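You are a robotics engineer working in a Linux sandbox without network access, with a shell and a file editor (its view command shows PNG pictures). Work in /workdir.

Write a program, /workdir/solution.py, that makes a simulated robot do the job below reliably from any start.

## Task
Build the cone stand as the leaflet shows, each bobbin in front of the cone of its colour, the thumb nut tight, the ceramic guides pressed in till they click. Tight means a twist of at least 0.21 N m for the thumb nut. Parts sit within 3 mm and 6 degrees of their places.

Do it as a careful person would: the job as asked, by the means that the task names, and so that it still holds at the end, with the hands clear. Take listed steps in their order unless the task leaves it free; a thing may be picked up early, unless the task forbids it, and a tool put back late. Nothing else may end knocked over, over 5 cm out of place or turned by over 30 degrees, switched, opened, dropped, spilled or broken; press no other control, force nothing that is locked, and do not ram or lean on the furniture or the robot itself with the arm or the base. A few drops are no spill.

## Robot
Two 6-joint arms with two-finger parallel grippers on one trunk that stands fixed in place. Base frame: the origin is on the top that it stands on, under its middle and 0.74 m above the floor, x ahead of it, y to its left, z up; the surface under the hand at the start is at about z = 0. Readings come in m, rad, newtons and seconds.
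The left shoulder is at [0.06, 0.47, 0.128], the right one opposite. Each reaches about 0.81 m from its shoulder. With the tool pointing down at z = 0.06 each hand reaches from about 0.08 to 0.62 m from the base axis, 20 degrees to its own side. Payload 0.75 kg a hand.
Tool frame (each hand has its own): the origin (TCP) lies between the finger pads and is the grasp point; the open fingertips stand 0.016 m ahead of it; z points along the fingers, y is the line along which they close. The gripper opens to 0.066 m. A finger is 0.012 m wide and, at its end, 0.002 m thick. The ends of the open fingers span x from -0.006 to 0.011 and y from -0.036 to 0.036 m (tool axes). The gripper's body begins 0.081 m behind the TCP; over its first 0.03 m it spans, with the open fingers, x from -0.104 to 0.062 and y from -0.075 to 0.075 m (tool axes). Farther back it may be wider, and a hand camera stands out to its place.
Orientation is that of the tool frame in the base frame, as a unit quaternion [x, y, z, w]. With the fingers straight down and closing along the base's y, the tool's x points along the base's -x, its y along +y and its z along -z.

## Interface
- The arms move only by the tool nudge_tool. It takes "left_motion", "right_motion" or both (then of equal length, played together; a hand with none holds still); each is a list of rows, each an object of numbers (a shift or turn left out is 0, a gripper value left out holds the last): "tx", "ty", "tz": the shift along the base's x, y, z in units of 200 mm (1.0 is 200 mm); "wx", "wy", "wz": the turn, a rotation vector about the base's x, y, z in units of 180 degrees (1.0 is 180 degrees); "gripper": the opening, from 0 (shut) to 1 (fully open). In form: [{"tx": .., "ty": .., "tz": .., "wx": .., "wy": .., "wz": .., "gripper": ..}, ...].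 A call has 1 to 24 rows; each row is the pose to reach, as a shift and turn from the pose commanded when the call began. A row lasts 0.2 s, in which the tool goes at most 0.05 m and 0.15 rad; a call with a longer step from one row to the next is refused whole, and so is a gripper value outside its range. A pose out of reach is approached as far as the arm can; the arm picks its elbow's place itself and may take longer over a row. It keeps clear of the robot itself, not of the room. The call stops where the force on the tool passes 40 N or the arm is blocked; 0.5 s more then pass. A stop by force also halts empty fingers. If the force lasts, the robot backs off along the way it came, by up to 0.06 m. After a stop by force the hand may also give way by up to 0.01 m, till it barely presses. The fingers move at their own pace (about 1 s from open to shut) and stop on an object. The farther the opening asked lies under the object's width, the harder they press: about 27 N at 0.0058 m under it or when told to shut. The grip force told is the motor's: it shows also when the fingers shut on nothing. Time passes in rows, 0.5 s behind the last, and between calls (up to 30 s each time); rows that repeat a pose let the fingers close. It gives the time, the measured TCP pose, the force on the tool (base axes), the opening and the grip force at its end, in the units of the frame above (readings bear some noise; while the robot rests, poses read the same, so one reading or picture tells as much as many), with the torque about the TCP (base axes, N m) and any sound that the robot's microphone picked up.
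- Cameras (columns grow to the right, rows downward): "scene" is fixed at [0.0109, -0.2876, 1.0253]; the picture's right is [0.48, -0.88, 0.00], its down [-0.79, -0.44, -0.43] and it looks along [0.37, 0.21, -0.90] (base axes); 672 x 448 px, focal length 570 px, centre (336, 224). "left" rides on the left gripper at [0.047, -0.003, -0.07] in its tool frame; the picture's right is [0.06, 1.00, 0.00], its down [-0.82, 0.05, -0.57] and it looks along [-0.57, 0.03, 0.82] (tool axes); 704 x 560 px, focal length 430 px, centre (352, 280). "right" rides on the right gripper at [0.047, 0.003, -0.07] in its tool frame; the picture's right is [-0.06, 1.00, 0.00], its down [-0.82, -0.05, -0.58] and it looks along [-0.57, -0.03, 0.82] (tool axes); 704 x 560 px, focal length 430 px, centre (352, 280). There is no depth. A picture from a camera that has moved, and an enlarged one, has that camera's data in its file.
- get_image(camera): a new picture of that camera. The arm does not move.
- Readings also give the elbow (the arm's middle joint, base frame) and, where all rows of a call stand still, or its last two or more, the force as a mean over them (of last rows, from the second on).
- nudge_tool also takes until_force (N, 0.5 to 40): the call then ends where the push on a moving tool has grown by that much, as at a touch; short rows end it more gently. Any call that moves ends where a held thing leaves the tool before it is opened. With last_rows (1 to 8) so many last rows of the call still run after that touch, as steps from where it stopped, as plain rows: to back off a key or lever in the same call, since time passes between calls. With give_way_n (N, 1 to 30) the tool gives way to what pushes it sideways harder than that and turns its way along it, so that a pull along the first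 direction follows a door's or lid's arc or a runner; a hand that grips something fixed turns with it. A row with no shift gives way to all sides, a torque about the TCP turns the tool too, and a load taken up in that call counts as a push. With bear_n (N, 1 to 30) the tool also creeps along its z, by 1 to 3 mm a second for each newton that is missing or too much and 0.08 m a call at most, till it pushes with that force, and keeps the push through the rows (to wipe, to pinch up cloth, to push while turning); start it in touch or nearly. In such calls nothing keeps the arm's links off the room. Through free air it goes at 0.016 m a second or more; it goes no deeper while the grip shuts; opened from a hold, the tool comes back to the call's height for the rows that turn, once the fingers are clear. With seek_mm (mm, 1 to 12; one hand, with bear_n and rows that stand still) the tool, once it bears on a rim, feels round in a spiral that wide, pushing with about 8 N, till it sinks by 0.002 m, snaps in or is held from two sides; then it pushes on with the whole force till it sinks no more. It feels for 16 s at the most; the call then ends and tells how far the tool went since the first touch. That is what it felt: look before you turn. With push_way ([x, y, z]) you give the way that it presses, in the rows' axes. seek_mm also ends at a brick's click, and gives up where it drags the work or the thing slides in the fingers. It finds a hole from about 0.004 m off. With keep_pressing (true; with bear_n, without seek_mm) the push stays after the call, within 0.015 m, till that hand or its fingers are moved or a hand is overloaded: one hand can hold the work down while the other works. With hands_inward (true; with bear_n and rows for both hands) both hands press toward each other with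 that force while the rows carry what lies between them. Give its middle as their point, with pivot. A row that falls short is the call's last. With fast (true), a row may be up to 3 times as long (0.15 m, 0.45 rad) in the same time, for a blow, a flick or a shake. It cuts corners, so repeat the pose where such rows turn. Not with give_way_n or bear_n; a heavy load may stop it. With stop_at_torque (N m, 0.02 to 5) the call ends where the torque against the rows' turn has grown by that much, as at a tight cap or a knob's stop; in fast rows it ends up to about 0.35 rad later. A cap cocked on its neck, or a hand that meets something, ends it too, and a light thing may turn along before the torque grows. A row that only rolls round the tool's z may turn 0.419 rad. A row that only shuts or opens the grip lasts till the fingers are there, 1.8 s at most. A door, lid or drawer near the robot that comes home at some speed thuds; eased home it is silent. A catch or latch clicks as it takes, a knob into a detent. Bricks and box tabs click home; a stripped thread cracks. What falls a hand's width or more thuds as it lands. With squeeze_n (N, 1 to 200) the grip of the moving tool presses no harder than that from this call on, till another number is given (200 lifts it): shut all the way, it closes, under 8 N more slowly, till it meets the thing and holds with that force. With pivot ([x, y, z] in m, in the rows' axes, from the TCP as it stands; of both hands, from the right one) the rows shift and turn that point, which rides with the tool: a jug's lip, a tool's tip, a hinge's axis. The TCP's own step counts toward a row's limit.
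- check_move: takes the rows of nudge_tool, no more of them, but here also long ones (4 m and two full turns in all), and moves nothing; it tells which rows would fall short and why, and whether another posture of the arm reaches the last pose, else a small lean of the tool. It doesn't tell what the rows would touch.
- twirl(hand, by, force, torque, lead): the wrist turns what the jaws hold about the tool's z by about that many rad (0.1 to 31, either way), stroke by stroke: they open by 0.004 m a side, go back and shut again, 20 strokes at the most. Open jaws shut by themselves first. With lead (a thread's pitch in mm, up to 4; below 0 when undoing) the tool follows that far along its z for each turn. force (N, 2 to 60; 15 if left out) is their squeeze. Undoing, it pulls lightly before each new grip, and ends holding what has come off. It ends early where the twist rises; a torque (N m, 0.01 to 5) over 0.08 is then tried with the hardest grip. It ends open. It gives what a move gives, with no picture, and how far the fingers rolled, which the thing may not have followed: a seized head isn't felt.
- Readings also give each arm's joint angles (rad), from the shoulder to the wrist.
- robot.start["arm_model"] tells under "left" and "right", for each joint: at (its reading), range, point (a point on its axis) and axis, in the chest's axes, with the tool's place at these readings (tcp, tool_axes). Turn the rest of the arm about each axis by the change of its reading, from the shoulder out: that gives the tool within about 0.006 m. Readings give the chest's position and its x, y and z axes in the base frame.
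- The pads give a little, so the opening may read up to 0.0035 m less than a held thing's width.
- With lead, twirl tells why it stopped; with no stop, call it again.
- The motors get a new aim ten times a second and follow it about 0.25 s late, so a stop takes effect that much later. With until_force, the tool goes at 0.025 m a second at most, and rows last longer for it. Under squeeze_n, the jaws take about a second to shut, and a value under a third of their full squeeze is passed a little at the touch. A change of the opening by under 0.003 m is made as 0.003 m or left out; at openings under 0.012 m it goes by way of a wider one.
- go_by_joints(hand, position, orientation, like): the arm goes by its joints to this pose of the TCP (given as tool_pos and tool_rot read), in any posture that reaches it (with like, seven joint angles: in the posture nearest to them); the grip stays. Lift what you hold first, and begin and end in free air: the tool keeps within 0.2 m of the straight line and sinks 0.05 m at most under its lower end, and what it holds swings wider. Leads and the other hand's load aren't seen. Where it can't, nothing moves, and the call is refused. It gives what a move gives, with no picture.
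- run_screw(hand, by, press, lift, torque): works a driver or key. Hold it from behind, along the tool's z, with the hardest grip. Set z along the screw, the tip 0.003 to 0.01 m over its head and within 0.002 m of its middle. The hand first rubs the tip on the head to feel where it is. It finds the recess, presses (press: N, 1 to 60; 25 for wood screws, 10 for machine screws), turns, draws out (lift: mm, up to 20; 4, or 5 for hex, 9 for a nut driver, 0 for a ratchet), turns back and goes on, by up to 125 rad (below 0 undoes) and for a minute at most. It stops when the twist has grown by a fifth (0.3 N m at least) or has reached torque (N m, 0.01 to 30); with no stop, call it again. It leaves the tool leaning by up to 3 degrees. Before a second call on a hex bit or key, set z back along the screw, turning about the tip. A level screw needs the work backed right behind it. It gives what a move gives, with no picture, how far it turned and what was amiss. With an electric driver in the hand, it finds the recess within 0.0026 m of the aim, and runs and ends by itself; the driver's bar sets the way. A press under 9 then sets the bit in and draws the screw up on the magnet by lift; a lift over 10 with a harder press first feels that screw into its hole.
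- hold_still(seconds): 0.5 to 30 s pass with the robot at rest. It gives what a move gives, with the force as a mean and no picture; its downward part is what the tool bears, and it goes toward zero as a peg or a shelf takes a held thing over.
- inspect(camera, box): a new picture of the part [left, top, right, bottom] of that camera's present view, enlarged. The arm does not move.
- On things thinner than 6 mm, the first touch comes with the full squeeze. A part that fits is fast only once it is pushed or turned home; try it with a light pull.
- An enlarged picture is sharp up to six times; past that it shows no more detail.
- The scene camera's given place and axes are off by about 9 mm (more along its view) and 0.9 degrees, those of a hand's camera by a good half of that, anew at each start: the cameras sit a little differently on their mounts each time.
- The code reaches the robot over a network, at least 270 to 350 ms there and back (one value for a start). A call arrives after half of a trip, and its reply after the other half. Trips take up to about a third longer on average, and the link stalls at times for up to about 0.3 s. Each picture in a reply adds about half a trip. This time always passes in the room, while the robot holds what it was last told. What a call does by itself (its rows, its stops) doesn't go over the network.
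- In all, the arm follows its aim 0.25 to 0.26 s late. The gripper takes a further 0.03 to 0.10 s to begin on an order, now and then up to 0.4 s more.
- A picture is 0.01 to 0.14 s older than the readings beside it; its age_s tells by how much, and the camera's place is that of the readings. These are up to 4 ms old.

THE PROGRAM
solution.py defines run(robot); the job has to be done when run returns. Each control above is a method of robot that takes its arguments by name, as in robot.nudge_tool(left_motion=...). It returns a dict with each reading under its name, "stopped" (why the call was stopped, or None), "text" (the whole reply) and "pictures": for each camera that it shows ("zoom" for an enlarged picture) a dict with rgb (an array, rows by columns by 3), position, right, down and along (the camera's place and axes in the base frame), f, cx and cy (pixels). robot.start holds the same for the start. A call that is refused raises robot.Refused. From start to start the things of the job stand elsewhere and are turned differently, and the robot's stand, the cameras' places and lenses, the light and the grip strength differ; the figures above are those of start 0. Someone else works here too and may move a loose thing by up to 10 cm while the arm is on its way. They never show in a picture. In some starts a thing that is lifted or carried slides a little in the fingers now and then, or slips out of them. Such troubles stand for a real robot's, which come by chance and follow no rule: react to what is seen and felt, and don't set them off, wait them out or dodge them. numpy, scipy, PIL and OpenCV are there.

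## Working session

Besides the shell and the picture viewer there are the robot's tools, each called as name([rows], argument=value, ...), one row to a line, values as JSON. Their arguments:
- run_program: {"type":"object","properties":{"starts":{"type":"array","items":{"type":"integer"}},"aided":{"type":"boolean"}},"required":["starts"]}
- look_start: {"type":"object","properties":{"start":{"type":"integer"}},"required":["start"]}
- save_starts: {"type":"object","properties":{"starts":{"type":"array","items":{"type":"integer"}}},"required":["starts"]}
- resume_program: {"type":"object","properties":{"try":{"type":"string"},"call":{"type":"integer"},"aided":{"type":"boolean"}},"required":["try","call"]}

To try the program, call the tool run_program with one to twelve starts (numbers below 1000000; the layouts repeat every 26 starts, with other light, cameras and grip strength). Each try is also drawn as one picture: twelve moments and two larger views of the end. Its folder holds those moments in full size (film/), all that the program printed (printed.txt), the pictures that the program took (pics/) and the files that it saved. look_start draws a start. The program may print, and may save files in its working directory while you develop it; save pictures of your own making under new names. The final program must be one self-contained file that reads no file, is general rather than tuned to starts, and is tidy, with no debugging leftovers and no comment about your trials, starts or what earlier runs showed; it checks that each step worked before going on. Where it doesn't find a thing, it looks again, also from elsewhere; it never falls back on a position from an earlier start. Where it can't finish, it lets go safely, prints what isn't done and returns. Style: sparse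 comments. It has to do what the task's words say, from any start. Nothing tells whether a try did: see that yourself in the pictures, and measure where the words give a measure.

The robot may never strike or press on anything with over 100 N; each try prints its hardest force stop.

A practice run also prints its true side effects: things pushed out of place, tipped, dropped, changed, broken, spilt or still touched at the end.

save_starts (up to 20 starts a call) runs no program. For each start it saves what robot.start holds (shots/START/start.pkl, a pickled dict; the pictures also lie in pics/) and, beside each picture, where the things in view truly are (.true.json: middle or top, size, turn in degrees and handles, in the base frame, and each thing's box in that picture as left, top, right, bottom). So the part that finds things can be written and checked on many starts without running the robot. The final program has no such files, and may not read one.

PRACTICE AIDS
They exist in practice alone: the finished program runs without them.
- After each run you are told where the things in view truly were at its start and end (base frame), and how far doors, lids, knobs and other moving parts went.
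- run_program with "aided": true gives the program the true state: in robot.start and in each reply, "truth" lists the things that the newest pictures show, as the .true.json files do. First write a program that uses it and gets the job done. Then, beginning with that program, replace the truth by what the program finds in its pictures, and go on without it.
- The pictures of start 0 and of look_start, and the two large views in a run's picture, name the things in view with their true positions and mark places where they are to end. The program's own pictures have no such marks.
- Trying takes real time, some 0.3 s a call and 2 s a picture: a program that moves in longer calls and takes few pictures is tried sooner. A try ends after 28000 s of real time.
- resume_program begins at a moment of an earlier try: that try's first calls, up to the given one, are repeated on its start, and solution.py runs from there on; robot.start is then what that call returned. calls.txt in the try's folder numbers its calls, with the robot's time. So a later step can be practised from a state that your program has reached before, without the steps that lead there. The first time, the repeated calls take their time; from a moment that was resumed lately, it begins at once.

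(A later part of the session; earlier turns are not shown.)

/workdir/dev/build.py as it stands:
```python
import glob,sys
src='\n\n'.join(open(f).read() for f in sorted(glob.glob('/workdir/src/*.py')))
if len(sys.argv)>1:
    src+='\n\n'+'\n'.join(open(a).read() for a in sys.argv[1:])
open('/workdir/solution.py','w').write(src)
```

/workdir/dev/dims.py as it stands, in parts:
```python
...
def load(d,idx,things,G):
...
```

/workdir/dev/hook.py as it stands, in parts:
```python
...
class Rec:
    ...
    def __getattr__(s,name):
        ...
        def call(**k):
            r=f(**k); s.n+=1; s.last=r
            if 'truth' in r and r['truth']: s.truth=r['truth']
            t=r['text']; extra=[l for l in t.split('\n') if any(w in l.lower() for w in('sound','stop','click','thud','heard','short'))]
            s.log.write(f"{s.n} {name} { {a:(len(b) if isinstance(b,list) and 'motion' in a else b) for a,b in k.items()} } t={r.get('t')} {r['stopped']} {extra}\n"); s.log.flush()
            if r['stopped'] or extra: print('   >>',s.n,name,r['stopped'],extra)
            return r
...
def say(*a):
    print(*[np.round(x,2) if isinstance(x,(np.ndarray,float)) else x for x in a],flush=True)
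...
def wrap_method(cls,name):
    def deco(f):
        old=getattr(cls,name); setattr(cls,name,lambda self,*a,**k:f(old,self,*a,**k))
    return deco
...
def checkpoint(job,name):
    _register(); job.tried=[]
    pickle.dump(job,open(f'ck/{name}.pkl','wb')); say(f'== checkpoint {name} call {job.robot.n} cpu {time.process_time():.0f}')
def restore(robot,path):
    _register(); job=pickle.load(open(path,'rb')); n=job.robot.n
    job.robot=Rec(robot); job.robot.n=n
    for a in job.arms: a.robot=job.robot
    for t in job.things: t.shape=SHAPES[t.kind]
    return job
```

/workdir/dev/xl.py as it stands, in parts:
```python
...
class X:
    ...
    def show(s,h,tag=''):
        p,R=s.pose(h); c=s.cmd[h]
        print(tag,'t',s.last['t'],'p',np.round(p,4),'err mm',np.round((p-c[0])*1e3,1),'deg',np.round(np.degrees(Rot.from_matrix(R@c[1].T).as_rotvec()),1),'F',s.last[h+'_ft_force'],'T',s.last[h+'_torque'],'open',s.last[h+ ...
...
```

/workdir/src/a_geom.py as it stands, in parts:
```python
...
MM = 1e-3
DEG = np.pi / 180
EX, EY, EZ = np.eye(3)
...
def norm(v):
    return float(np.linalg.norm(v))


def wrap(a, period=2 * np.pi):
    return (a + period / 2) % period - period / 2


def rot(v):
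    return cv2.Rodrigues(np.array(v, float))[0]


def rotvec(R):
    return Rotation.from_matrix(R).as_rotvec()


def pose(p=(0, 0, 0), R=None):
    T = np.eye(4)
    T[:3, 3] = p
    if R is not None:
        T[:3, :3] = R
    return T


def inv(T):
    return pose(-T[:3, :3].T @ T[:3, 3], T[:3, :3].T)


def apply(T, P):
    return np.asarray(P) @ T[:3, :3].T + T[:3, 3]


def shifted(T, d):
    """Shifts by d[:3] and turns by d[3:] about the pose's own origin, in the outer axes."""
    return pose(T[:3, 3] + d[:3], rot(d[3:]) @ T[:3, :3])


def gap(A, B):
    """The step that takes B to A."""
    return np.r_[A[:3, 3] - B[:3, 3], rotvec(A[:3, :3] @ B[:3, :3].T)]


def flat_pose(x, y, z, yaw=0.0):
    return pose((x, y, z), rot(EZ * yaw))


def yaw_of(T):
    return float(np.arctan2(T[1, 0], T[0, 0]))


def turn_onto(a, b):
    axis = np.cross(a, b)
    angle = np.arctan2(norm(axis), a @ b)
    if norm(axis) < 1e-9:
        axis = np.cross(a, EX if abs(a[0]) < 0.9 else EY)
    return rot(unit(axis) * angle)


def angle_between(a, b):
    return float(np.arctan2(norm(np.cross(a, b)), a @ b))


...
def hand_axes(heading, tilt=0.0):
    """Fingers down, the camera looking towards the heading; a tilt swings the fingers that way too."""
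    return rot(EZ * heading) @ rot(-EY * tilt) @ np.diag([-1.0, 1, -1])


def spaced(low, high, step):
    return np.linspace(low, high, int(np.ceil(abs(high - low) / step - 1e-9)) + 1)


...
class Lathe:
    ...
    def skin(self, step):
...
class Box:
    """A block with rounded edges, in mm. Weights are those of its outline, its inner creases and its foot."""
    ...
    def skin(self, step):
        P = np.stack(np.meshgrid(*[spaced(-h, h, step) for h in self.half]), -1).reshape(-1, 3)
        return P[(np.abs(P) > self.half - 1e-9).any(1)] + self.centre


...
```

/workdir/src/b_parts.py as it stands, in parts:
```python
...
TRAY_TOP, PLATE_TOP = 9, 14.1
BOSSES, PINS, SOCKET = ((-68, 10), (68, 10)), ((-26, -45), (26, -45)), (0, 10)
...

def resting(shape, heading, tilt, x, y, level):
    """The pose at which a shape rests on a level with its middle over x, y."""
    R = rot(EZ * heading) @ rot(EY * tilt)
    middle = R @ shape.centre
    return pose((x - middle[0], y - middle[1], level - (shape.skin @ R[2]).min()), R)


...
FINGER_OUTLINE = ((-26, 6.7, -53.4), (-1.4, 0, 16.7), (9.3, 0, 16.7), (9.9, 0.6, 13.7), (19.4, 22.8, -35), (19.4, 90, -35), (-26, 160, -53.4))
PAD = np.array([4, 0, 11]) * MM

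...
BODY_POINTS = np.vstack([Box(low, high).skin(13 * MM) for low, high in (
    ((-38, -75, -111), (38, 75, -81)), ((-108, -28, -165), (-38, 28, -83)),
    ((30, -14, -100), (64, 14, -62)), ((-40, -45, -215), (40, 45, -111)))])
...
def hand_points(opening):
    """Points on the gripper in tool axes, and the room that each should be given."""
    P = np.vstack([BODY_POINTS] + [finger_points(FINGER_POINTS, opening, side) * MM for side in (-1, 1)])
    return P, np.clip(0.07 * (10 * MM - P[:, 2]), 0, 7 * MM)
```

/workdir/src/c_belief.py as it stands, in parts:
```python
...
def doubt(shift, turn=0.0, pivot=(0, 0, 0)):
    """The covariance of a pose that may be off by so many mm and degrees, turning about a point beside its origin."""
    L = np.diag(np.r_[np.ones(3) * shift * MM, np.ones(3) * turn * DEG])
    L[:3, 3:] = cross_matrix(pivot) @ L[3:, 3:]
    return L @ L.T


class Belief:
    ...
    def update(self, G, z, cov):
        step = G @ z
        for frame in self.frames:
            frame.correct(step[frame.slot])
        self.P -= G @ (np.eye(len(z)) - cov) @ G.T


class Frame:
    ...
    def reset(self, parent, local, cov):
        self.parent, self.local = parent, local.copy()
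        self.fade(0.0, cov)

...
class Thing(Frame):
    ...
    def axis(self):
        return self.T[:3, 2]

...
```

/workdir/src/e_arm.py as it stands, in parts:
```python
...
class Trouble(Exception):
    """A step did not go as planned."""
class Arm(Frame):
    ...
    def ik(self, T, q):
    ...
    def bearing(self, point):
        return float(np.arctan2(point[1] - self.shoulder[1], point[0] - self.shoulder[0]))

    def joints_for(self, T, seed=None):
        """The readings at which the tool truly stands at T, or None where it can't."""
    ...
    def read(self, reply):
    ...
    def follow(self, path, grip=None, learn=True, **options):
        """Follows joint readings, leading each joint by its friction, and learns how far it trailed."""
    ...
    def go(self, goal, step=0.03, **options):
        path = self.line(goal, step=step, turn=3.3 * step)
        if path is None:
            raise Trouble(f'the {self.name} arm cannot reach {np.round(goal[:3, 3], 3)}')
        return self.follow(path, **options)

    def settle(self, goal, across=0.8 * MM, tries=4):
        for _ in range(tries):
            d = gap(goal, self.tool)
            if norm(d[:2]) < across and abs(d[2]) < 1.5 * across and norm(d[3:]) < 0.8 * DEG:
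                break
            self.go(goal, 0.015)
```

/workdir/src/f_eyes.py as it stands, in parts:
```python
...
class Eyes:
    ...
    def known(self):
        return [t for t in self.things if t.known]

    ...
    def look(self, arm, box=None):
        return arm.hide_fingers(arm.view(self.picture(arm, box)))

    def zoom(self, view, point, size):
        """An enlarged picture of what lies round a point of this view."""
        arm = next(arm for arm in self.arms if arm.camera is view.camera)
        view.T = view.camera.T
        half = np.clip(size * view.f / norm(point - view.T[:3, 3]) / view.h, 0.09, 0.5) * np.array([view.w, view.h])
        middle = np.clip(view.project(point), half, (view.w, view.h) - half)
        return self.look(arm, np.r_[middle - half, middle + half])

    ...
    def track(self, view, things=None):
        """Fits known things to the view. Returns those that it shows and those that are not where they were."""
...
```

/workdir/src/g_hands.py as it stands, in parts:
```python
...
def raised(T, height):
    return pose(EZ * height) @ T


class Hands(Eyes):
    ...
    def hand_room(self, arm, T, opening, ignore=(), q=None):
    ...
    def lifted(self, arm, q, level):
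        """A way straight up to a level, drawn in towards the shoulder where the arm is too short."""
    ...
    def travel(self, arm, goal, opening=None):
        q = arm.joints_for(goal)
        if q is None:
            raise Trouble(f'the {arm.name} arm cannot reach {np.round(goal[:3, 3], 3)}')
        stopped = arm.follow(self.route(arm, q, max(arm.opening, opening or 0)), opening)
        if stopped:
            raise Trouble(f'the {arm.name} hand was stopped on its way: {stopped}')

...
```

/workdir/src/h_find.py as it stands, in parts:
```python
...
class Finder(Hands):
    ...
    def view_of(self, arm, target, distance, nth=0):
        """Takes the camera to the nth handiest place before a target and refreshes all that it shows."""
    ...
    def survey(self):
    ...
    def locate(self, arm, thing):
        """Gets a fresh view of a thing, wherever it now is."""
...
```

View /workdir/v/a.png

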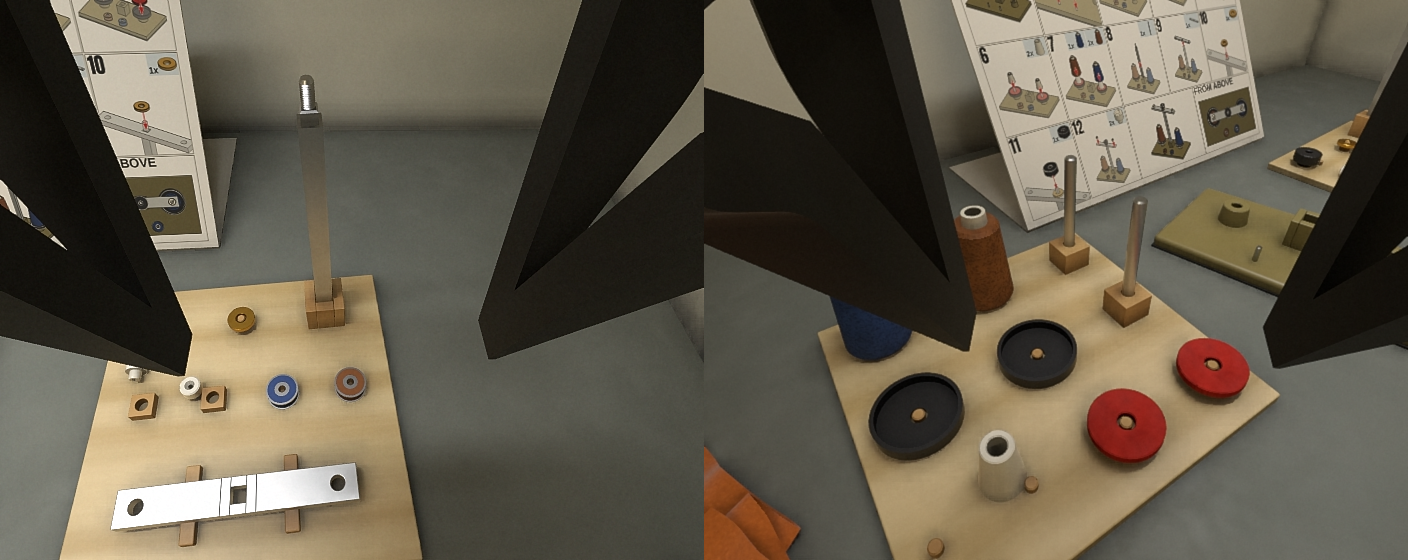

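```bash
cd /workdir; cat > src/i_handle.py <<'EOF'
# ---------------------------------------------------------------- handling things

def heading_of(tool):
    return float(np.arctan2(-tool[0, 1], tool[1, 1]))


class Seat:
    """Where a part goes: a pose on a parent. It meets the parent `entry` above that and is let go `drop` above."""

    def __init__(self, parent, x, y, z, entry, drop=0.0):
        self.parent, self.local = parent, pose(np.array([x, y, z]) * MM)
        self.entry, self.drop = entry * MM, drop * MM

    @property
    def T(self):
        return self.parent.T @ self.local


class Handler(Finder):
    """Picks things up and sets them into their seats."""

    def grasp_cost(self, arm, part, tool, rise, opening, ignore):
        """How awkward a grasp is; infinite where the hand can't get there and straight up from there."""
        away = abs(wrap(heading_of(tool) - arm.bearing(tool[:3, 3])))
        high = raised(tool, rise)
        stretch = max(arm.stretch(tool), arm.stretch(high))
        q = arm.joints_for(tool) if stretch < 0.588 else None
        if q is None or arm.joints_for(high, q) is None:
            return np.inf
        room = min(self.hand_room(arm, raised(tool, h), opening, ignore, q) for h in spaced(0, rise, 0.025))
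        tips = self.room(apply(tool, hand_points(opening)[0][len(BODY_POINTS):]), ignore=ignore)
        body = self.room(apply(tool, BODY_POINTS), ignore=[part])
        if room < -0.5 * MM or body < 4 * MM:
            return np.inf
        return (0.4 * away + 25 * max(stretch - 0.55, 0) + 0.3 * max(2 - tips / MM, 0) + 0.06 * max(25 - body / MM, 0)
                + 3 * max(0.8 - q[4], 0) + 3 * max(q[4] - 2.0, 0) + 2 * max(abs(q[5]) - 2.6, 0))

    def best_grasp(self, arm, part, T, tilt, rise, ignore, spare=12):
        """The cheapest grasp of a part at T, at this tilt to its axis: cost and tool pose in the part's axes."""
        height, width, period = HOLDS[part.kind]
        best = np.inf, None
        headings = np.arange(0, 360, period or 15) * DEG
        if abs(T[2, 2]) < 0.5:
            headings = np.arctan2(T[2, 1], T[2, 0]) + np.array([0, np.pi])
        for heading in headings:
            R = hand_axes(heading, tilt)
            hold = pose(EZ * height * MM - R @ TIP, R)
            if (T @ hold)[2, 2] < -0.6:
                cost = self.grasp_cost(arm, part, T @ hold, rise, min((width + spare) * MM, arm.FULL), ignore)
                best = min(best, (cost, hold), key=lambda b: b[0])
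        return best

    def plan(self, arm, part, seat):
        """A hold that serves both for taking the part and for seating it, and the hand's axes at the seat."""
        lying = abs(part.axis[2]) < 0.5
        best = np.inf, None
        for tilt in np.array((45, -45, 52, -52, 38, -38) if lying else (0, 8, 15, 22, 30, 38, 45, -12, -25)) * DEG:
            if abs(tilt) > best[0] or abs(tilt) > MOST_TILT.get(part.kind, 90) * DEG and not lying:
                continue
            put, end = self.best_grasp(arm, part, raised(seat.T, seat.drop), tilt, seat.entry - seat.drop + 0.02, [part], 6)
            if put + abs(tilt) < best[0]:
                take, hold = self.best_grasp(arm, part, part.T, tilt, 0.045, [part])
                if put + take + abs(tilt) < best[0]:
                    best = put + take + abs(tilt), (hold, (seat.T @ end)[:3, :3])
        return best[1]

    def glance(self, arm, part):
        """A close look, in which the part has to show."""
        view = self.look(arm)
        shown, missing = self.track(view)
        if part not in shown:
            raise Trouble(f'the {part.kind} does not show where it should be')
        return view

    def pick(self, arm, part, hold):
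        width = HOLDS[part.kind][1] * MM
        axes = (part.T @ hold)[:3, :3]

        def tool():
            return pose(apply(part.T, apply(hold, TIP)) - axes @ TIP, axes)

        above = max(apply(part.T, part.shape.skin)[:, 2].max() - apply(tool(), TIP)[2], 0) + 0.012
        opening = min(width + 0.014, arm.FULL)
        self.travel(arm, raised(tool(), above + 0.015), opening)
        self.glance(arm, part)
        arm.settle(raised(tool(), above), 1.5 * MM)
        self.glance(arm, part)
        stopped = arm.go(tool(), 0.012)
        arm.settle(tool())
        arm.grip(0)
        if abs(arm.opening - width) > 4 * MM:
            raise Trouble(f'the fingers closed to {arm.opening / MM:.0f} mm on the {part.kind}')
        self.take_up(arm, part)

    def take_up(self, arm, part):
        local = inv(arm.tool) @ part.T
        grip = apply(local, EZ * HOLDS[part.kind][0] * MM)
        local[1, 3] -= grip[1]
        part.reset(arm.hand, local, doubt((1, 0.3, 1), (1.5, 2, 1.5), grip * (1, 0, 1) - local[:3, 3]))
        arm.load = part

    def aim(self, arm, seat, height, axes):
        """The tool pose, near these axes, that has the load in line with its seat and so far above it."""
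        part, target = arm.load, seat.T
        R = axes @ part.local[:3, :3]
        R = turn_onto(R[:, 2], target[:3, 2]) @ R
        period = HOLDS[part.kind][2]
        if period:
            R = rot(target[:3, 2] * wrap(rotvec(target[:3, :3] @ R.T) @ target[:3, 2], period * DEG)) @ R
        return pose(apply(target, EZ * height), R) @ inv(part.local)

    def offset(self, part, seat):
        """The part's foot in the seat's axes."""
        return apply(inv(seat.T), part.T[:3, 3])

    def mate(self, arm, seat, axes):
        part = arm.load
        self.travel(arm, self.aim(arm, seat, seat.entry + 0.02, axes))
        self.glance(arm, part)
        arm.go(self.aim(arm, seat, seat.entry + 0.009, axes), 0.008)
        for attempt in range(6):
            self.glance(arm, part)
            for height in (5, 3.5, 2.5, 4, 2.5, 4, 2.5):
                arm.go(self.aim(arm, seat, seat.entry + height * MM, axes), 0.008)
                if height < 4 and norm(self.offset(part, seat)[:2]) < 0.5 * MM:
                    break
            depth = max(seat.entry - 0.007, seat.drop)
            arm.go(self.aim(arm, seat, depth, axes), 0.004, learn=False)
            if self.offset(part, seat)[2] < depth + 3 * MM:
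                break
            self.glance(arm, part)
            arm.go(self.aim(arm, seat, seat.entry + 0.007, axes), 0.008, learn=False)
        else:
            raise Trouble(f'the {part.kind} does not go in')
        arm.go(self.aim(arm, seat, seat.drop, axes), 0.01, learn=False)
        self.glance(arm, part)

    def let_go(self, arm, parent, T, cov):
        part, arm.load = arm.load, None
        arm.grip(min(arm.opening + 0.008, arm.FULL))
        part.put(T, cov, parent)
        above = max(apply(T, part.shape.skin)[:, 2].max() - apply(arm.tool, TIP)[2], 0) + 0.02
        arm.follow(self.lifted(arm, arm.q, arm.tool[2, 3] + above))

    def fit_part(self, part, seat):
        arm = part.arm
        self.locate(arm, part)
        hold, axes = self.plan(arm, part, seat)
        self.pick(arm, part, hold)
        arm.follow(self.lifted(arm, arm.q, arm.tool[2, 3] + 0.045))
        self.mate(arm, seat, axes)
        self.let_go(arm, seat.parent, seat.T, doubt((0.3, 0.3, 1.5), 1.0))
        self.glance(arm, part)
        part.fitted = True

    # -- the base

    def base_cost(self, T):
        """How hard it is for the left hand to reach both spindles and for the right to reach the mast's top."""
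        bosses, socket = apply(T, np.c_[BOSSES, (0, 0)] * MM), apply(T, np.r_[SOCKET, 0] * MM)
        left = np.linalg.norm((bosses - self.left.shoulder)[:, :2], axis=1).max()
        return left + 4 * max(norm((socket - self.right.shoulder)[:2]) - 0.435, 0) + max(0.2 - socket[0], 0)

    def slide_route(self):
        """Poses along which the base can slide to its handiest free place."""
        start = self.base.T
        rim = Box((-120, -65, 7), (120, 65, 7)).skin(0.015)
        rim = rim[(np.abs(rim[:, :2]) > (0.119, 0.064)).any(1)]

        def room(T):
            return self.room(apply(T, rim), ignore=[self.base, 'table'])

        least = min(0.012, room(start) - MM)
        ends = [flat_pose(x, y, start[2, 3], yaw_of(start) + turn * DEG) for x in spaced(0.16, 0.3, 0.01)
                for y in spaced(-0.17, 0.0, 0.01) for turn in (0, -15, 15, -30, 30, -45, 45)]
        for end in sorted(ends, key=lambda T: self.base_cost(T) + 0.025 * norm(gap(T, start)[3:])):
            if room(end) > 0.015:
                for share in (0, 0.4, 0.7):
                    via = pose(EX * share * (end[0, 3] - start[0, 3])) @ start
                    way = [shifted(a, gap(b, a) * u) for a, b in ((start, via), (via, end))
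                           for u in spaced(0, 1, 0.008 / max(norm(gap(b, a)[:3]), 1e-4))[1:]]
                    if all(room(T) > least for T in way):
                        return way
        return [start]

    def slide_base(self):
        arm, base = self.right, self.base
        way = self.slide_route()
        socket = pose(np.r_[SOCKET, 0] * MM)
        holds = []
        for tilt in np.array([0, 10, 20, 30]) * DEG:
            for heading in np.arange(4) * np.pi / 2:
                R = hand_axes(heading, tilt)
                hold = socket @ pose(EZ * 0.024 - R @ TIP, R)
                holds.append((tilt + sum(self.grasp_cost(arm, base, T @ hold, 0.05, 0.044, []) for T in [base.T]) +
                              self.grasp_cost(arm, base, way[-1] @ hold, 0.05, 0.044, [base]), hold))
        cost, hold = min(holds, key=lambda h: h[0])
        self.travel(arm, raised(base.T @ hold, 0.04), 0.044)
        self.glance(arm, base)
        arm.go(base.T @ hold, 0.012)
        arm.settle(base.T @ hold)
        arm.grip(0)
        hold = inv(base.T) @ arm.tool
        for n in list(range(2, len(way) - 1, 3)) + [len(way) - 1] * 2:
            arm.go(way[n] @ hold, 0.008)
        T = arm.tool @ inv(hold)
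        arm.bias[:] = 0
        arm.follow([arm.q], learn=False)
        arm.grip(0.044)
        base.put(flat_pose(T[0, 3], T[1, 3], base.T[2, 3], yaw_of(T)), doubt((4, 4, 0.5), (0.1, 0.1, 4)))
        arm.go(raised(arm.tool, 0.06))
        self.glance(arm, base)
EOF
python3 - <<'EOF'
import re
p='/workdir/src/b_parts.py'; s=open(p).read()
s=s.replace("PAD = np.array([4, 0, 11]) * MM","TIP = np.array([4, 0, 15]) * MM")
s=s.replace("""def resting(""","""# How a part is held: height of the fingertips on it, its width there, and the turn after which it repeats (0: round).
HOLDS = {'bobbin': (5, 26, 0), 'spindle': (85, 10, 0), 'dish': (6.5, 58, 0), 'felt': (3, 48, 0), 'holder': (22, 22.5, 0),
         'cone': (55, 39.8, 0), 'mast': (180, 14, 90), 'guide arm': (4, 24, 180), 'washer': (2, 24, 0), 'nut': (11, 32, 0),
         'guide': (11, 15.8, 0)}
MOST_TILT = {'mast': 15, 'nut': 0, 'guide arm': 22}


def resting(""")
open(p,'w').write(s)
EOF
cat >> dev/hook.py <<'EOF'
@wrap_method(Handler,'plan')
def _(old,self,arm,part,seat):
    t=time.process_time(); r=old(self,arm,part,seat)
    if r: say(f'plan {part.kind} {arm.name} tilt {angle_between(r[0][:3,2],-EZ)/DEG:.0f} take {heading_of(part.T@r[0])/DEG:.0f} put {heading_of(r[1])/DEG:.0f} {time.process_time()-t:.1f}s')
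    return r
@wrap_method(Arm,'go')
def _(old,self,goal,*a,**k):
    s=old(self,goal,*a,**k); d=gap(self.tool,goal)
    self.robot.log.write(f'      go miss {np.round(d[:3]*1e3,1)} {np.round(d[3:]/DEG,1)} F {np.round(self.force)} {np.round(self.opening*1e3,1)}\n'); return s
@wrap_method(Arm,'grip')
def _(old,self,*a,**k):
    old(self,*a,**k); say(f'  grip {self.opening*1e3:.1f} {self.reply[self.name+"_grip_force"]}')
@wrap_method(Handler,'offset')
def _(old,self,part,seat):
    o=old(self,part,seat); say(f'    off {np.round(o*1e3,1)} tilt {angle_between(part.axis,seat.T[:3,2])/DEG:.1f} F {np.round(part.arm.force)}'); return o
SHOTS=[]
@wrap_method(Eyes,'look')
def _(old,self,arm,box=None):
    v=old(self,arm,box); self.last_view=v; return v
def keep(job,view,part,tag=''):
    SHOTS.append(dict(kind=part.kind,rgb=view.rgb,f=view.f,c=view.c,T=view.camera.T,blocked=view.blocked,P=part.T,n=job.pic,tag=tag,others=[(t.kind,t.T) for t in job.known() if t is not part]))
    pickle.dump(SHOTS,open('zooms.pkl','wb'))
EOF
sed -i 's/_register(); job.tried=\[\]/_register(); job.tried=[]; job.last_view=None/' dev/hook.py
cat > dev/e5.py <<'EOF'
def run(robot):
    job=restore(robot,'/workdir/runs/010_start24/ck/survey.pkl'); job.__class__=Handler
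    for t in job.things:
        if t.kind=='guide' or t.kind=='holder' and t.axis[2]<.5: t.known=False
    b=job.base; job.locate(job.right,b)
    way=job.slide_route(); say('target',way[-1][:3,3]*1e3,yaw_of(way[-1])/DEG,len(way))
    job.slide_base(); say('base',b.T[:3,3]*1e3,yaw_of(b.T)/DEG,job.base_cost(b.T))
    checkpoint(job,'base')
    for colour,pin in zip(('brown','blue'),PINS):
        part=next(t for t in job.things if t.kind=='bobbin' and t.colour==colour)
        v=job.view_of(job.right,part.middle,.16); keep(job,job.zoom(v,part.middle,.02),part)
        job.fit_part(part,Seat(b,*pin,PLATE_TOP,15.9))
EOF
python3 dev/build.py dev/hook.py dev/e5.py
```

```text
(no output)
```

resume_program(try="010_start24", call=23)

```text
start 24: the program crashed; ended at 198 s after 50 calls; force stops 0; side effects: cs bobbin0 is still touched; cs bobbin0 does not stay where it was left; picture: runs/012_start24/film.png
truly, at the start (base frame, m): cone stand base middle [0.362, -0.158, 0.021], turned 160.0 degrees; square mast middle [0.465, -0.477, 0.121], turned -86.0 degrees; spindle middle [0.355, 0.04, 0.062], turned 90.0 degrees; cone dish middle [0.355, 0.215, 0.015], turned 90.0 degrees; felt pad middle [0.273, 0.112, 0.02], turned 90.0 degrees; cone holder middle [0.277, 0.235, 0.027], turned 90.0 degrees; brown thread cone middle [0.44, 0.125, 0.05], turned 90.0 degrees; large brown bobbin middle [0.392, -0.498, 0.015], turned 94.0 degrees; spindle middle [0.435, 0.04, 0.062], turned 90.0 degrees; cone dish middle [0.355, 0.125, 0.015], turned 90.0 degrees; felt pad middle [0.273, 0.034, 0.02], turned 90.0 degrees; cone holder middle [0.204, 0.243, 0.011], turned -113.0 degrees; blue thread cone middle [0.44, 0.215, 0.05], turned 90.0 degrees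; large blue bobbin middle [0.388, -0.443, 0.015], turned 94.0 degrees; guide arm middle [0.311, -0.419, 0.022], turned -86.0 degrees; thick washer middle [0.455, -0.403, 0.019], turned 94.0 degrees
truly, at the end (base frame, m): cone stand base middle [0.253, -0.107, 0.021], turned 169.0 degrees; square mast middle [0.464, -0.478, 0.121], turned -86.0 degrees; spindle middle [0.355, 0.04, 0.062], turned 90.0 degrees; cone dish middle [0.355, 0.215, 0.015], turned 90.0 degrees; felt pad middle [0.273, 0.112, 0.02], turned 90.0 degrees; cone holder middle [0.277, 0.235, 0.027], turned 90.0 degrees; brown thread cone middle [0.44, 0.125, 0.05], turned 90.0 degrees; large brown bobbin middle [0.284, -0.068, 0.043], turned -180.0 degrees; spindle middle [0.435, 0.04, 0.062], turned 90.0 degrees; cone dish middle [0.355, 0.125, 0.015], turned 90.0 degrees; felt pad middle [0.273, 0.034, 0.02], turned 90.0 degrees; cone holder middle [0.204, 0.243, 0.011], turned -113.0 degrees; blue thread cone middle [0.44, 0.215, 0.05], turned 90.0 degrees; large blue bobbin middle [0.386, -0.443, 0.015], turned 94.0 degrees; guide arm middle [0.31, -0.419, 0.022], turned -86.0 degrees; thick washer middle [0.454, -0.403, 0.019], turned 94.0 degrees
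['stops so far: 1']
  [45] track 0.78 z2.8 0.2s righ87 bobb60 mast68 guid82
   >> 47 nudge_tool None ['stops so far: 1']
  [48] track 0.82 z2.1 0.4s righ92 bobb65 bobb74 mast82 wash67
plan bobbin right tilt 8 take -25 put 65 8.6s
   >> 49 nudge_tool None ['stops so far: 1']
  [50] track 0.84 z1.5 0.2s righ88 bobb79
   >> 51 nudge_tool None ['stops so far: 1']
   >> 52 nudge_tool None ['stops so far: 1']
   >> 53 nudge_tool None ['stops so far: 1']
   >> 54 nudge_tool None ['stops so far: 1']
  [55] track 0.73 z1.7 0.3s righ92 bobb68 bobb58
   >> 56 nudge_tool None ['stops so far: 1']
   >> 57 nudge_tool None ['stops so far: 1']
   >> 58 nudge_tool None ['stops so far: 1']
  grip 24.4 31.5
   >> 59 nudge_tool None ['stops so far: 1']
   >> 60 nudge_tool None ['stops so far: 1']
   >> 61 nudge_tool None ['stops so far: 1']
  [62] track 0.74 z3.3 0.5s base71 left79 bobb71 spin76 dish65 dish58 cone74
   >> 63 nudge_tool None ['stops so far: 1']
  [64] track 0.72 z1.1 0.4s base70 left77 bobb68 spin72 dish60 dish61 cone61
   >> 65 nudge_tool None ['stops so far: 1']
   >> 66 nudge_tool None ['stops so far: 1']
    off [ 6.8 18.3 15.6] tilt 1.3 F [-4. -6. -1.]
   >> 67 nudge_tool None ['stops so far: 1']
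    off [ 4.7 18.8 12.5] tilt 2.5 F [-3. -4. -0.]
   >> 68 nudge_tool None ['stops so far: 1']
   >> 69 nudge_tool None ['stops so far: 1']
    off [ 2.1 11.8  9.1] tilt 2.2 F [ -5. -13.  -0.]
   >> 70 nudge_tool None ['stops so far: 1']
   >> 71 nudge_tool None ['stops so far: 1']
    off [ 1.4 -7.2 21.7] tilt 1.4 F [ 0. -1. -1.]
   >> 72 nudge_tool None ['stops so far: 1']
    off [ 0.7 -9.  20.5] tilt 2.4 F [ 0.  4. 10.]
  [73] track 0.67 z1.9 0.6s base57 left77 spin86 dish62 dish59 cone51 MISS bobbin -0.02
Traceback (most recent call last):
  File "solution.py", line 1680, in run
    job.fit_part(part,Seat(b,*pin,PLATE_TOP,15.9))
    ~~~~~~~~~~~~^^^^^^^^^^^^^^^^^^^^^^^^^^^^^^^^^^
  File "solution.py", line 1518, in fit_part
    self.mate(arm, seat, axes)
    ~~~~~~~~~^^^^^^^^^^^^^^^^^
  File "solution.py", line 1498, in mate
    self.glance(arm, part)
    ~~~~~~~~~~~^^^^^^^^^^^
  File "solution.py", line 1439, in glance
    raise Trouble(f'the {part.kind} does not show where it should be')
sol.Trouble: the bobbin does not show where it should be
```

```bash
cd /workdir; head -22 runs/012_start24/printed.txt | cut -c1-200; cut -c1-200 runs/012_start24/log.txt | grep -v "^[0-9]* .*None \['stops so far: 1'\]$" | head -70
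```

```text
  [25] track 0.79 z2.3 0.6s base77 left85 righ85 wash58 nut66 spin73 felt79
target [200. -80.  -1.] 175.83 24
  [27] track 0.69 z3.9 0.2s base67 left77
  grip 28.6 32.2
   >> 36 nudge_tool stopped in row 6 (right hand): the arm was blocked; the commanded pose is now the measured one ['stops so far: 1', 'stopped in row 6 (right hand): the arm was blocked; the commande
   >> 37 nudge_tool None ['stops so far: 1']
   >> 38 nudge_tool None ['stops so far: 1']
   >> 39 nudge_tool None ['stops so far: 1']
   >> 40 nudge_tool None ['stops so far: 1']
  grip 44.5 0.1
   >> 41 nudge_tool None ['stops so far: 1']
  [42] track 0.75 z3.9 0.5s base75 left84 spin65 spin44 dish48 felt76 felt78 cone55
base [ 249.87 -105.52   -0.81] 170.03 0.65
== checkpoint base call 42 cpu 5
   >> 43 nudge_tool None ['stops so far: 1']
   >> 44 nudge_tool None ['stops so far: 1']
  [45] track 0.78 z2.8 0.2s righ87 bobb60 mast68 guid82
   >> 47 nudge_tool None ['stops so far: 1']
  [48] track 0.82 z2.1 0.4s righ92 bobb65 bobb74 mast82 wash67
plan bobbin right tilt 8 take -25 put 65 8.6s
   >> 49 nudge_tool None ['stops so far: 1']
  [50] track 0.84 z1.5 0.2s righ88 bobb79
24 nudge_tool {'right_motion': 11} t=92.2 None []
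25 get_image {'camera': 'right'} t=None None []
26 nudge_tool {'right_motion': 10} t=98.4 None []
27 get_image {'camera': 'right'} t=None None []
28 nudge_tool {'right_motion': 6} t=101.4 None []
      go miss [-0.1  0.7 -0.1] [-0.2  0.1  0.2] F [2. 1. 1.] 44.1
29 nudge_tool {'right_motion': 2} t=103.0 None []
30 nudge_tool {'right_motion': 4} t=104.7 None []
      go miss [14.  -5.8  0. ] [ 0.5 -1.1 -0.8] F [22.  6.  1.] 28.6
31 nudge_tool {'right_motion': 7} t=107.0 None []
      go miss [ 10.6 -11.1   0.2] [-0.9 -0.8 -2.4] F [23.  2. -1.] 28.6
32 nudge_tool {'right_motion': 7} t=109.3 None []
      go miss [ 11.3 -10.5   0.6] [-0.8 -0.6 -2.1] F [24. -4.  0.] 28.8
33 nudge_tool {'right_motion': 7} t=111.6 None []
      go miss [ 8.9 -7.   1.4] [ 0.1 -0.1 -2. ] F [ 21. -14.  12.] 29.0
34 nudge_tool {'right_motion': 7} t=113.9 None []
      go miss [-3.8  3.   1.8] [ 0.1 -0.1  0.7] F [ 20. -11.   8.] 29.0
35 nudge_tool {'right_motion': 5} t=115.8 None []
      go miss [16.9 -7.   2. ] [ 0.3 -0.2 -1.4] F [30. -8.  4.] 28.8
36 nudge_tool {'right_motion': 8} t=117.7 stopped in row 6 (right hand): the arm was blocked; the commanded pose is now the measured one ['stops so far: 1', 'stopped in row 6 (right hand): the arm was
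      go miss [ 37.9 -16.4   1.6] [ 0.3 -0.5 -4.1] F [1. 2. 0.] 28.8
      go miss [ 40.8 -18.9   1.6] [-0.3 -2.  -4.9] F [27. -8.  1.] 28.8
      go miss [ 38.4 -18.3   1.7] [-0.4 -1.6 -4.7] F [32. -6.  7.] 28.8
      go miss [ 31.8 -16.9  -2.8] [-1.  -0.6 -3.3] F [ 4.  4. -2.] 44.5
42 get_image {'camera': 'right'} t=None None []
45 get_image {'camera': 'right'} t=None None []
46 inspect {'camera': 'right', 'box': [227, 35, 375, 153]} t=None None []
48 get_image {'camera': 'right'} t=None None []
50 get_image {'camera': 'right'} t=None None []
      go miss [17.4 -6.5 12.1] [ 0.1 -1.5 -2.9] F [1. 0. 0.] 39.9
      go miss [15.2  3.9  8.3] [ 0.  -1.5 -0.3] F [ 3. -0. -1.] 39.9
      go miss [11.2 -1.7  6.8] [-0.  -1.6 -0.2] F [ 4. -0. -0.] 39.9
      go miss [ 4.4 -0.1  2.5] [-0.3 -0.4  0.2] F [ 3. -1. -2.] 39.9
55 get_image {'camera': 'right'} t=None None []
      go miss [-0.9 -0.2  2.4] [-0.   0.3 -0.6] F [1. 1. 1.] 39.9
      go miss [-0.5 -0.1  0.6] [-0.1 -0.2  0. ] F [1. 1. 1.] 39.9
62 get_image {'camera': 'right'} t=None None []
      go miss [ -0.9 -29.1   1.1] [-0.8  0.2  0.9] F [-3. -5. -2.] 24.4
64 get_image {'camera': 'right'} t=None None []
      go miss [ -8.8 -25.9  -1.1] [-2.1  1.1  0.5] F [-4. -5. -1.] 24.4
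      go miss [ -9.7 -16.4  -3.8] [-1.1  0.5  0. ] F [-4. -6. -1.] 24.4
      go miss [ -7.5 -16.9  -6. ] [-2.2  1.3  0.1] F [-3. -4. -0.] 24.4
      go miss [ -6.8 -12.4 -10.5] [-2.3  1.2 -0. ] F [ -6. -12.  -3.] 24.4
      go miss [ -3.8 -10.5  -9.3] [-2.   0.9  0.1] F [ -5. -13.  -0.] 23.9
      go miss [-0.1 -3.1 -3.6] [-0.4  0.3  0. ] F [-2. -8. -1.] 23.7
      go miss [-0.3  6.9  3.3] [ 1.3 -0.4  0.1] F [ 0. -1. -1.] 23.7
      go miss [ 0.5  8.1 11.6] [ 2.2 -1.   0.3] F [ 0.  4. 10.] 23.7
73 get_image {'camera': 'right'} t=None None []
```

```bash
cd /workdir; python3 - <<'EOF'
p='/workdir/src/i_handle.py'; s=open(p).read()
a=s.index("        for n in list(range(2, len(way) - 1, 3))"); b=s.index("        arm.grip(0.044)\n")
s=s[:a]+"""        lead = np.zeros(6)
        for T in way[3::4] + way[-1:]:
            goal = shifted(raised(T @ hold, 0.007), lead)
            if arm.go(goal, 0.008, learn=False):
                break
            lead = np.clip(gap(goal, arm.tool), -0.014, 0.014) * (1, 1, 0, 0, 0, 1)
        arm.follow([arm.q], learn=False)
        T = arm.tool @ inv(hold)
"""+s[b:]
open(p,'w').write(s)
p='/workdir/dev/hook.py'; s=open(p).read()
s=s.replace("""if any(w in l.lower() for w in('sound','stop','click','thud','heard','short'))]""","""if any(w in l.lower() for w in('sound','click','thud','heard','short'))]""")
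s+='''
MOVES=[]
@wrap_method(Arm,'follow')
def _(old,self,path,*a,**k):
    m=dict(arm=self.name,q0=self.q.copy(),path=np.array(path),bias=self.bias.copy(),fric=self.friction.copy(),load=self.load and self.load.kind,learn=k.get('learn',True),n=self.robot.n)
    s=old(self,path,*a,**k); m.update(q1=self.q.copy(),stopped=s,cmd=self.ik(self.command,self.q),F=self.force); MOVES.append(m); pickle.dump(MOVES,open('moves.pkl','wb')); return s
'''
open(p,'w').write(s)
EOF
python3 dev/build.py dev/hook.py dev/e5.py
```

```text
(no output)
```

resume_program(try="010_start24", call=23)

```text
start 24: the program ran to its end; ended at 266 s after 86 calls; force stops 0; side effects: none; picture: runs/013_start24/film.png
truly, at the start (base frame, m): cone stand base middle [0.362, -0.158, 0.021], turned 160.0 degrees; square mast middle [0.465, -0.477, 0.121], turned -86.0 degrees; spindle middle [0.355, 0.04, 0.062], turned 90.0 degrees; cone dish middle [0.355, 0.215, 0.015], turned 90.0 degrees; felt pad middle [0.273, 0.112, 0.02], turned 90.0 degrees; cone holder middle [0.277, 0.235, 0.027], turned 90.0 degrees; brown thread cone middle [0.44, 0.125, 0.05], turned 90.0 degrees; large brown bobbin middle [0.392, -0.498, 0.015], turned 94.0 degrees; spindle middle [0.435, 0.04, 0.062], turned 90.0 degrees; cone dish middle [0.355, 0.125, 0.015], turned 90.0 degrees; felt pad middle [0.273, 0.034, 0.02], turned 90.0 degrees; cone holder middle [0.204, 0.243, 0.011], turned -113.0 degrees; blue thread cone middle [0.44, 0.215, 0.05], turned 90.0 degrees; large blue bobbin middle [0.388, -0.443, 0.015], turned 94.0 degrees; guide arm middle [0.311, -0.419, 0.022], turned -86.0 degrees; thick washer middle [0.455, -0.403, 0.019], turned 94.0 degrees
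truly, at the end (base frame, m): cone stand base middle [0.199, -0.08, 0.021], turned 173.0 degrees; square mast middle [0.463, -0.478, 0.121], turned -86.0 degrees; spindle middle [0.355, 0.04, 0.062], turned 90.0 degrees; cone dish middle [0.355, 0.215, 0.015], turned 90.0 degrees; felt pad middle [0.273, 0.112, 0.02], turned 90.0 degrees; cone holder middle [0.277, 0.235, 0.027], turned 90.0 degrees; brown thread cone middle [0.44, 0.125, 0.05], turned 90.0 degrees; large brown bobbin middle [0.23, -0.038, 0.02], turned -82.0 degrees; spindle middle [0.435, 0.04, 0.062], turned 90.0 degrees; cone dish middle [0.355, 0.125, 0.015], turned 90.0 degrees; felt pad middle [0.273, 0.034, 0.02], turned 90.0 degrees; cone holder middle [0.204, 0.243, 0.011], turned -113.0 degrees; blue thread cone middle [0.44, 0.215, 0.05], turned 90.0 degrees; large blue bobbin middle [0.179, -0.032, 0.02], turned 142.0 degrees; guide arm middle [0.309, -0.419, 0.022], turned -86.0 degrees; thick washer middle [0.453, -0.403, 0.019], turned 94.0 degrees
  [25] track 0.80 z2.4 0.5s base78 left86 righ88 wash61 nut71 spin72 felt80
target [200. -80.  -1.] 175.84 24
  [27] track 0.69 z3.9 0.3s base67 left79
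  grip 28.6 32.5
  grip 44.5 0.0
  [41] track 0.73 z2.6 0.4s base71 left87 dish66 felt73 felt76
base [195.84 -79.23  -0.85] 173.5 0.61
== checkpoint base call 41 cpu 4
  [44] track 0.76 z2.4 0.2s righ89 bobb67 bobb42 guid77
  [47] track 0.76 z1.9 0.4s righ83 bobb58 bobb64 mast77 guid58 nut76
plan bobbin right tilt 12 take -115 put 68 7.4s
  [50] track 0.75 z3.0 0.2s righ60 bobb74 bobb82 guid79
  [54] track 0.76 z1.5 0.2s righ62 bobb71 bobb84 guid74
  grip 24.4 32.2
  [65] track 0.75 z3.1 0.5s base76 left57 bobb79 felt67 MISS felt -0.00
  [67] track 0.75 z1.2 0.4s base75 left54 bobb81 felt69 MISS felt 0.11
    off [ 0.7 -0.9 19.4] tilt 0.3 F [1. 1. 2.]
    off [ 0.8  1.7 16.7] tilt 0.7 F [1. 3. 1.]
    off [ 0.2  1.  15.7] tilt 0.3 F [ 4. 11. -0.]
    off [-0.5  1.5 19.3] tilt 0.2 F [-2. -3. -0.]
    off [-0.1 -0.4  9.9] tilt 0.1 F [-1. -0.  1.]
  [77] track 0.70 z0.8 0.2s base73 left46 bobb77 felt59
  grip 32.3 0.0
  [80] track 0.74 z2.2 0.4s base67 left57 bobb69 felt72 MISS felt 0.10
  [83] track 0.75 z2.1 0.2s righ80 bobb62 mast83 guid62 wash67 nut69
  [86] track 0.80 z1.1 0.2s righ85 bobb62 mast84 guid51 wash67
plan bobbin right tilt 8 take 20 put 69 6.2s
  [88] track 0.71 z1.7 0.3s righ78 bobb54 wash70
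  [91] track 0.72 z0.8 0.2s righ83 bobb58 wash69
  grip 23.9 31.8
  [99] track 0.74 z3.2 0.7s base65 left78 bobb74 felt70 hold65 MISS dish 0.39 MISS bobbin 0.40
  [101] track 0.72 z1.8 0.3s base75 left81 bobb70 bobb55 dish49 felt74 hold75
    off [-0.  -0.  18.5] tilt 0.1 F [ 0.  0. -0.]
    off [-0.2 -0.5  9.9] tilt 0.1 F [1. 4. 2.]
  [106] track 0.76 z1.2 0.4s base68 left78 bobb70 dish68 felt61 felt69 MISS bobbin 0.26 MISS dish -0.04
  grip 31.9 0.0
  [109] track 0.69 z1.6 0.3s base72 left81 bobb52 bobb46 dish63 dish47 felt68 felt75 hold77
```

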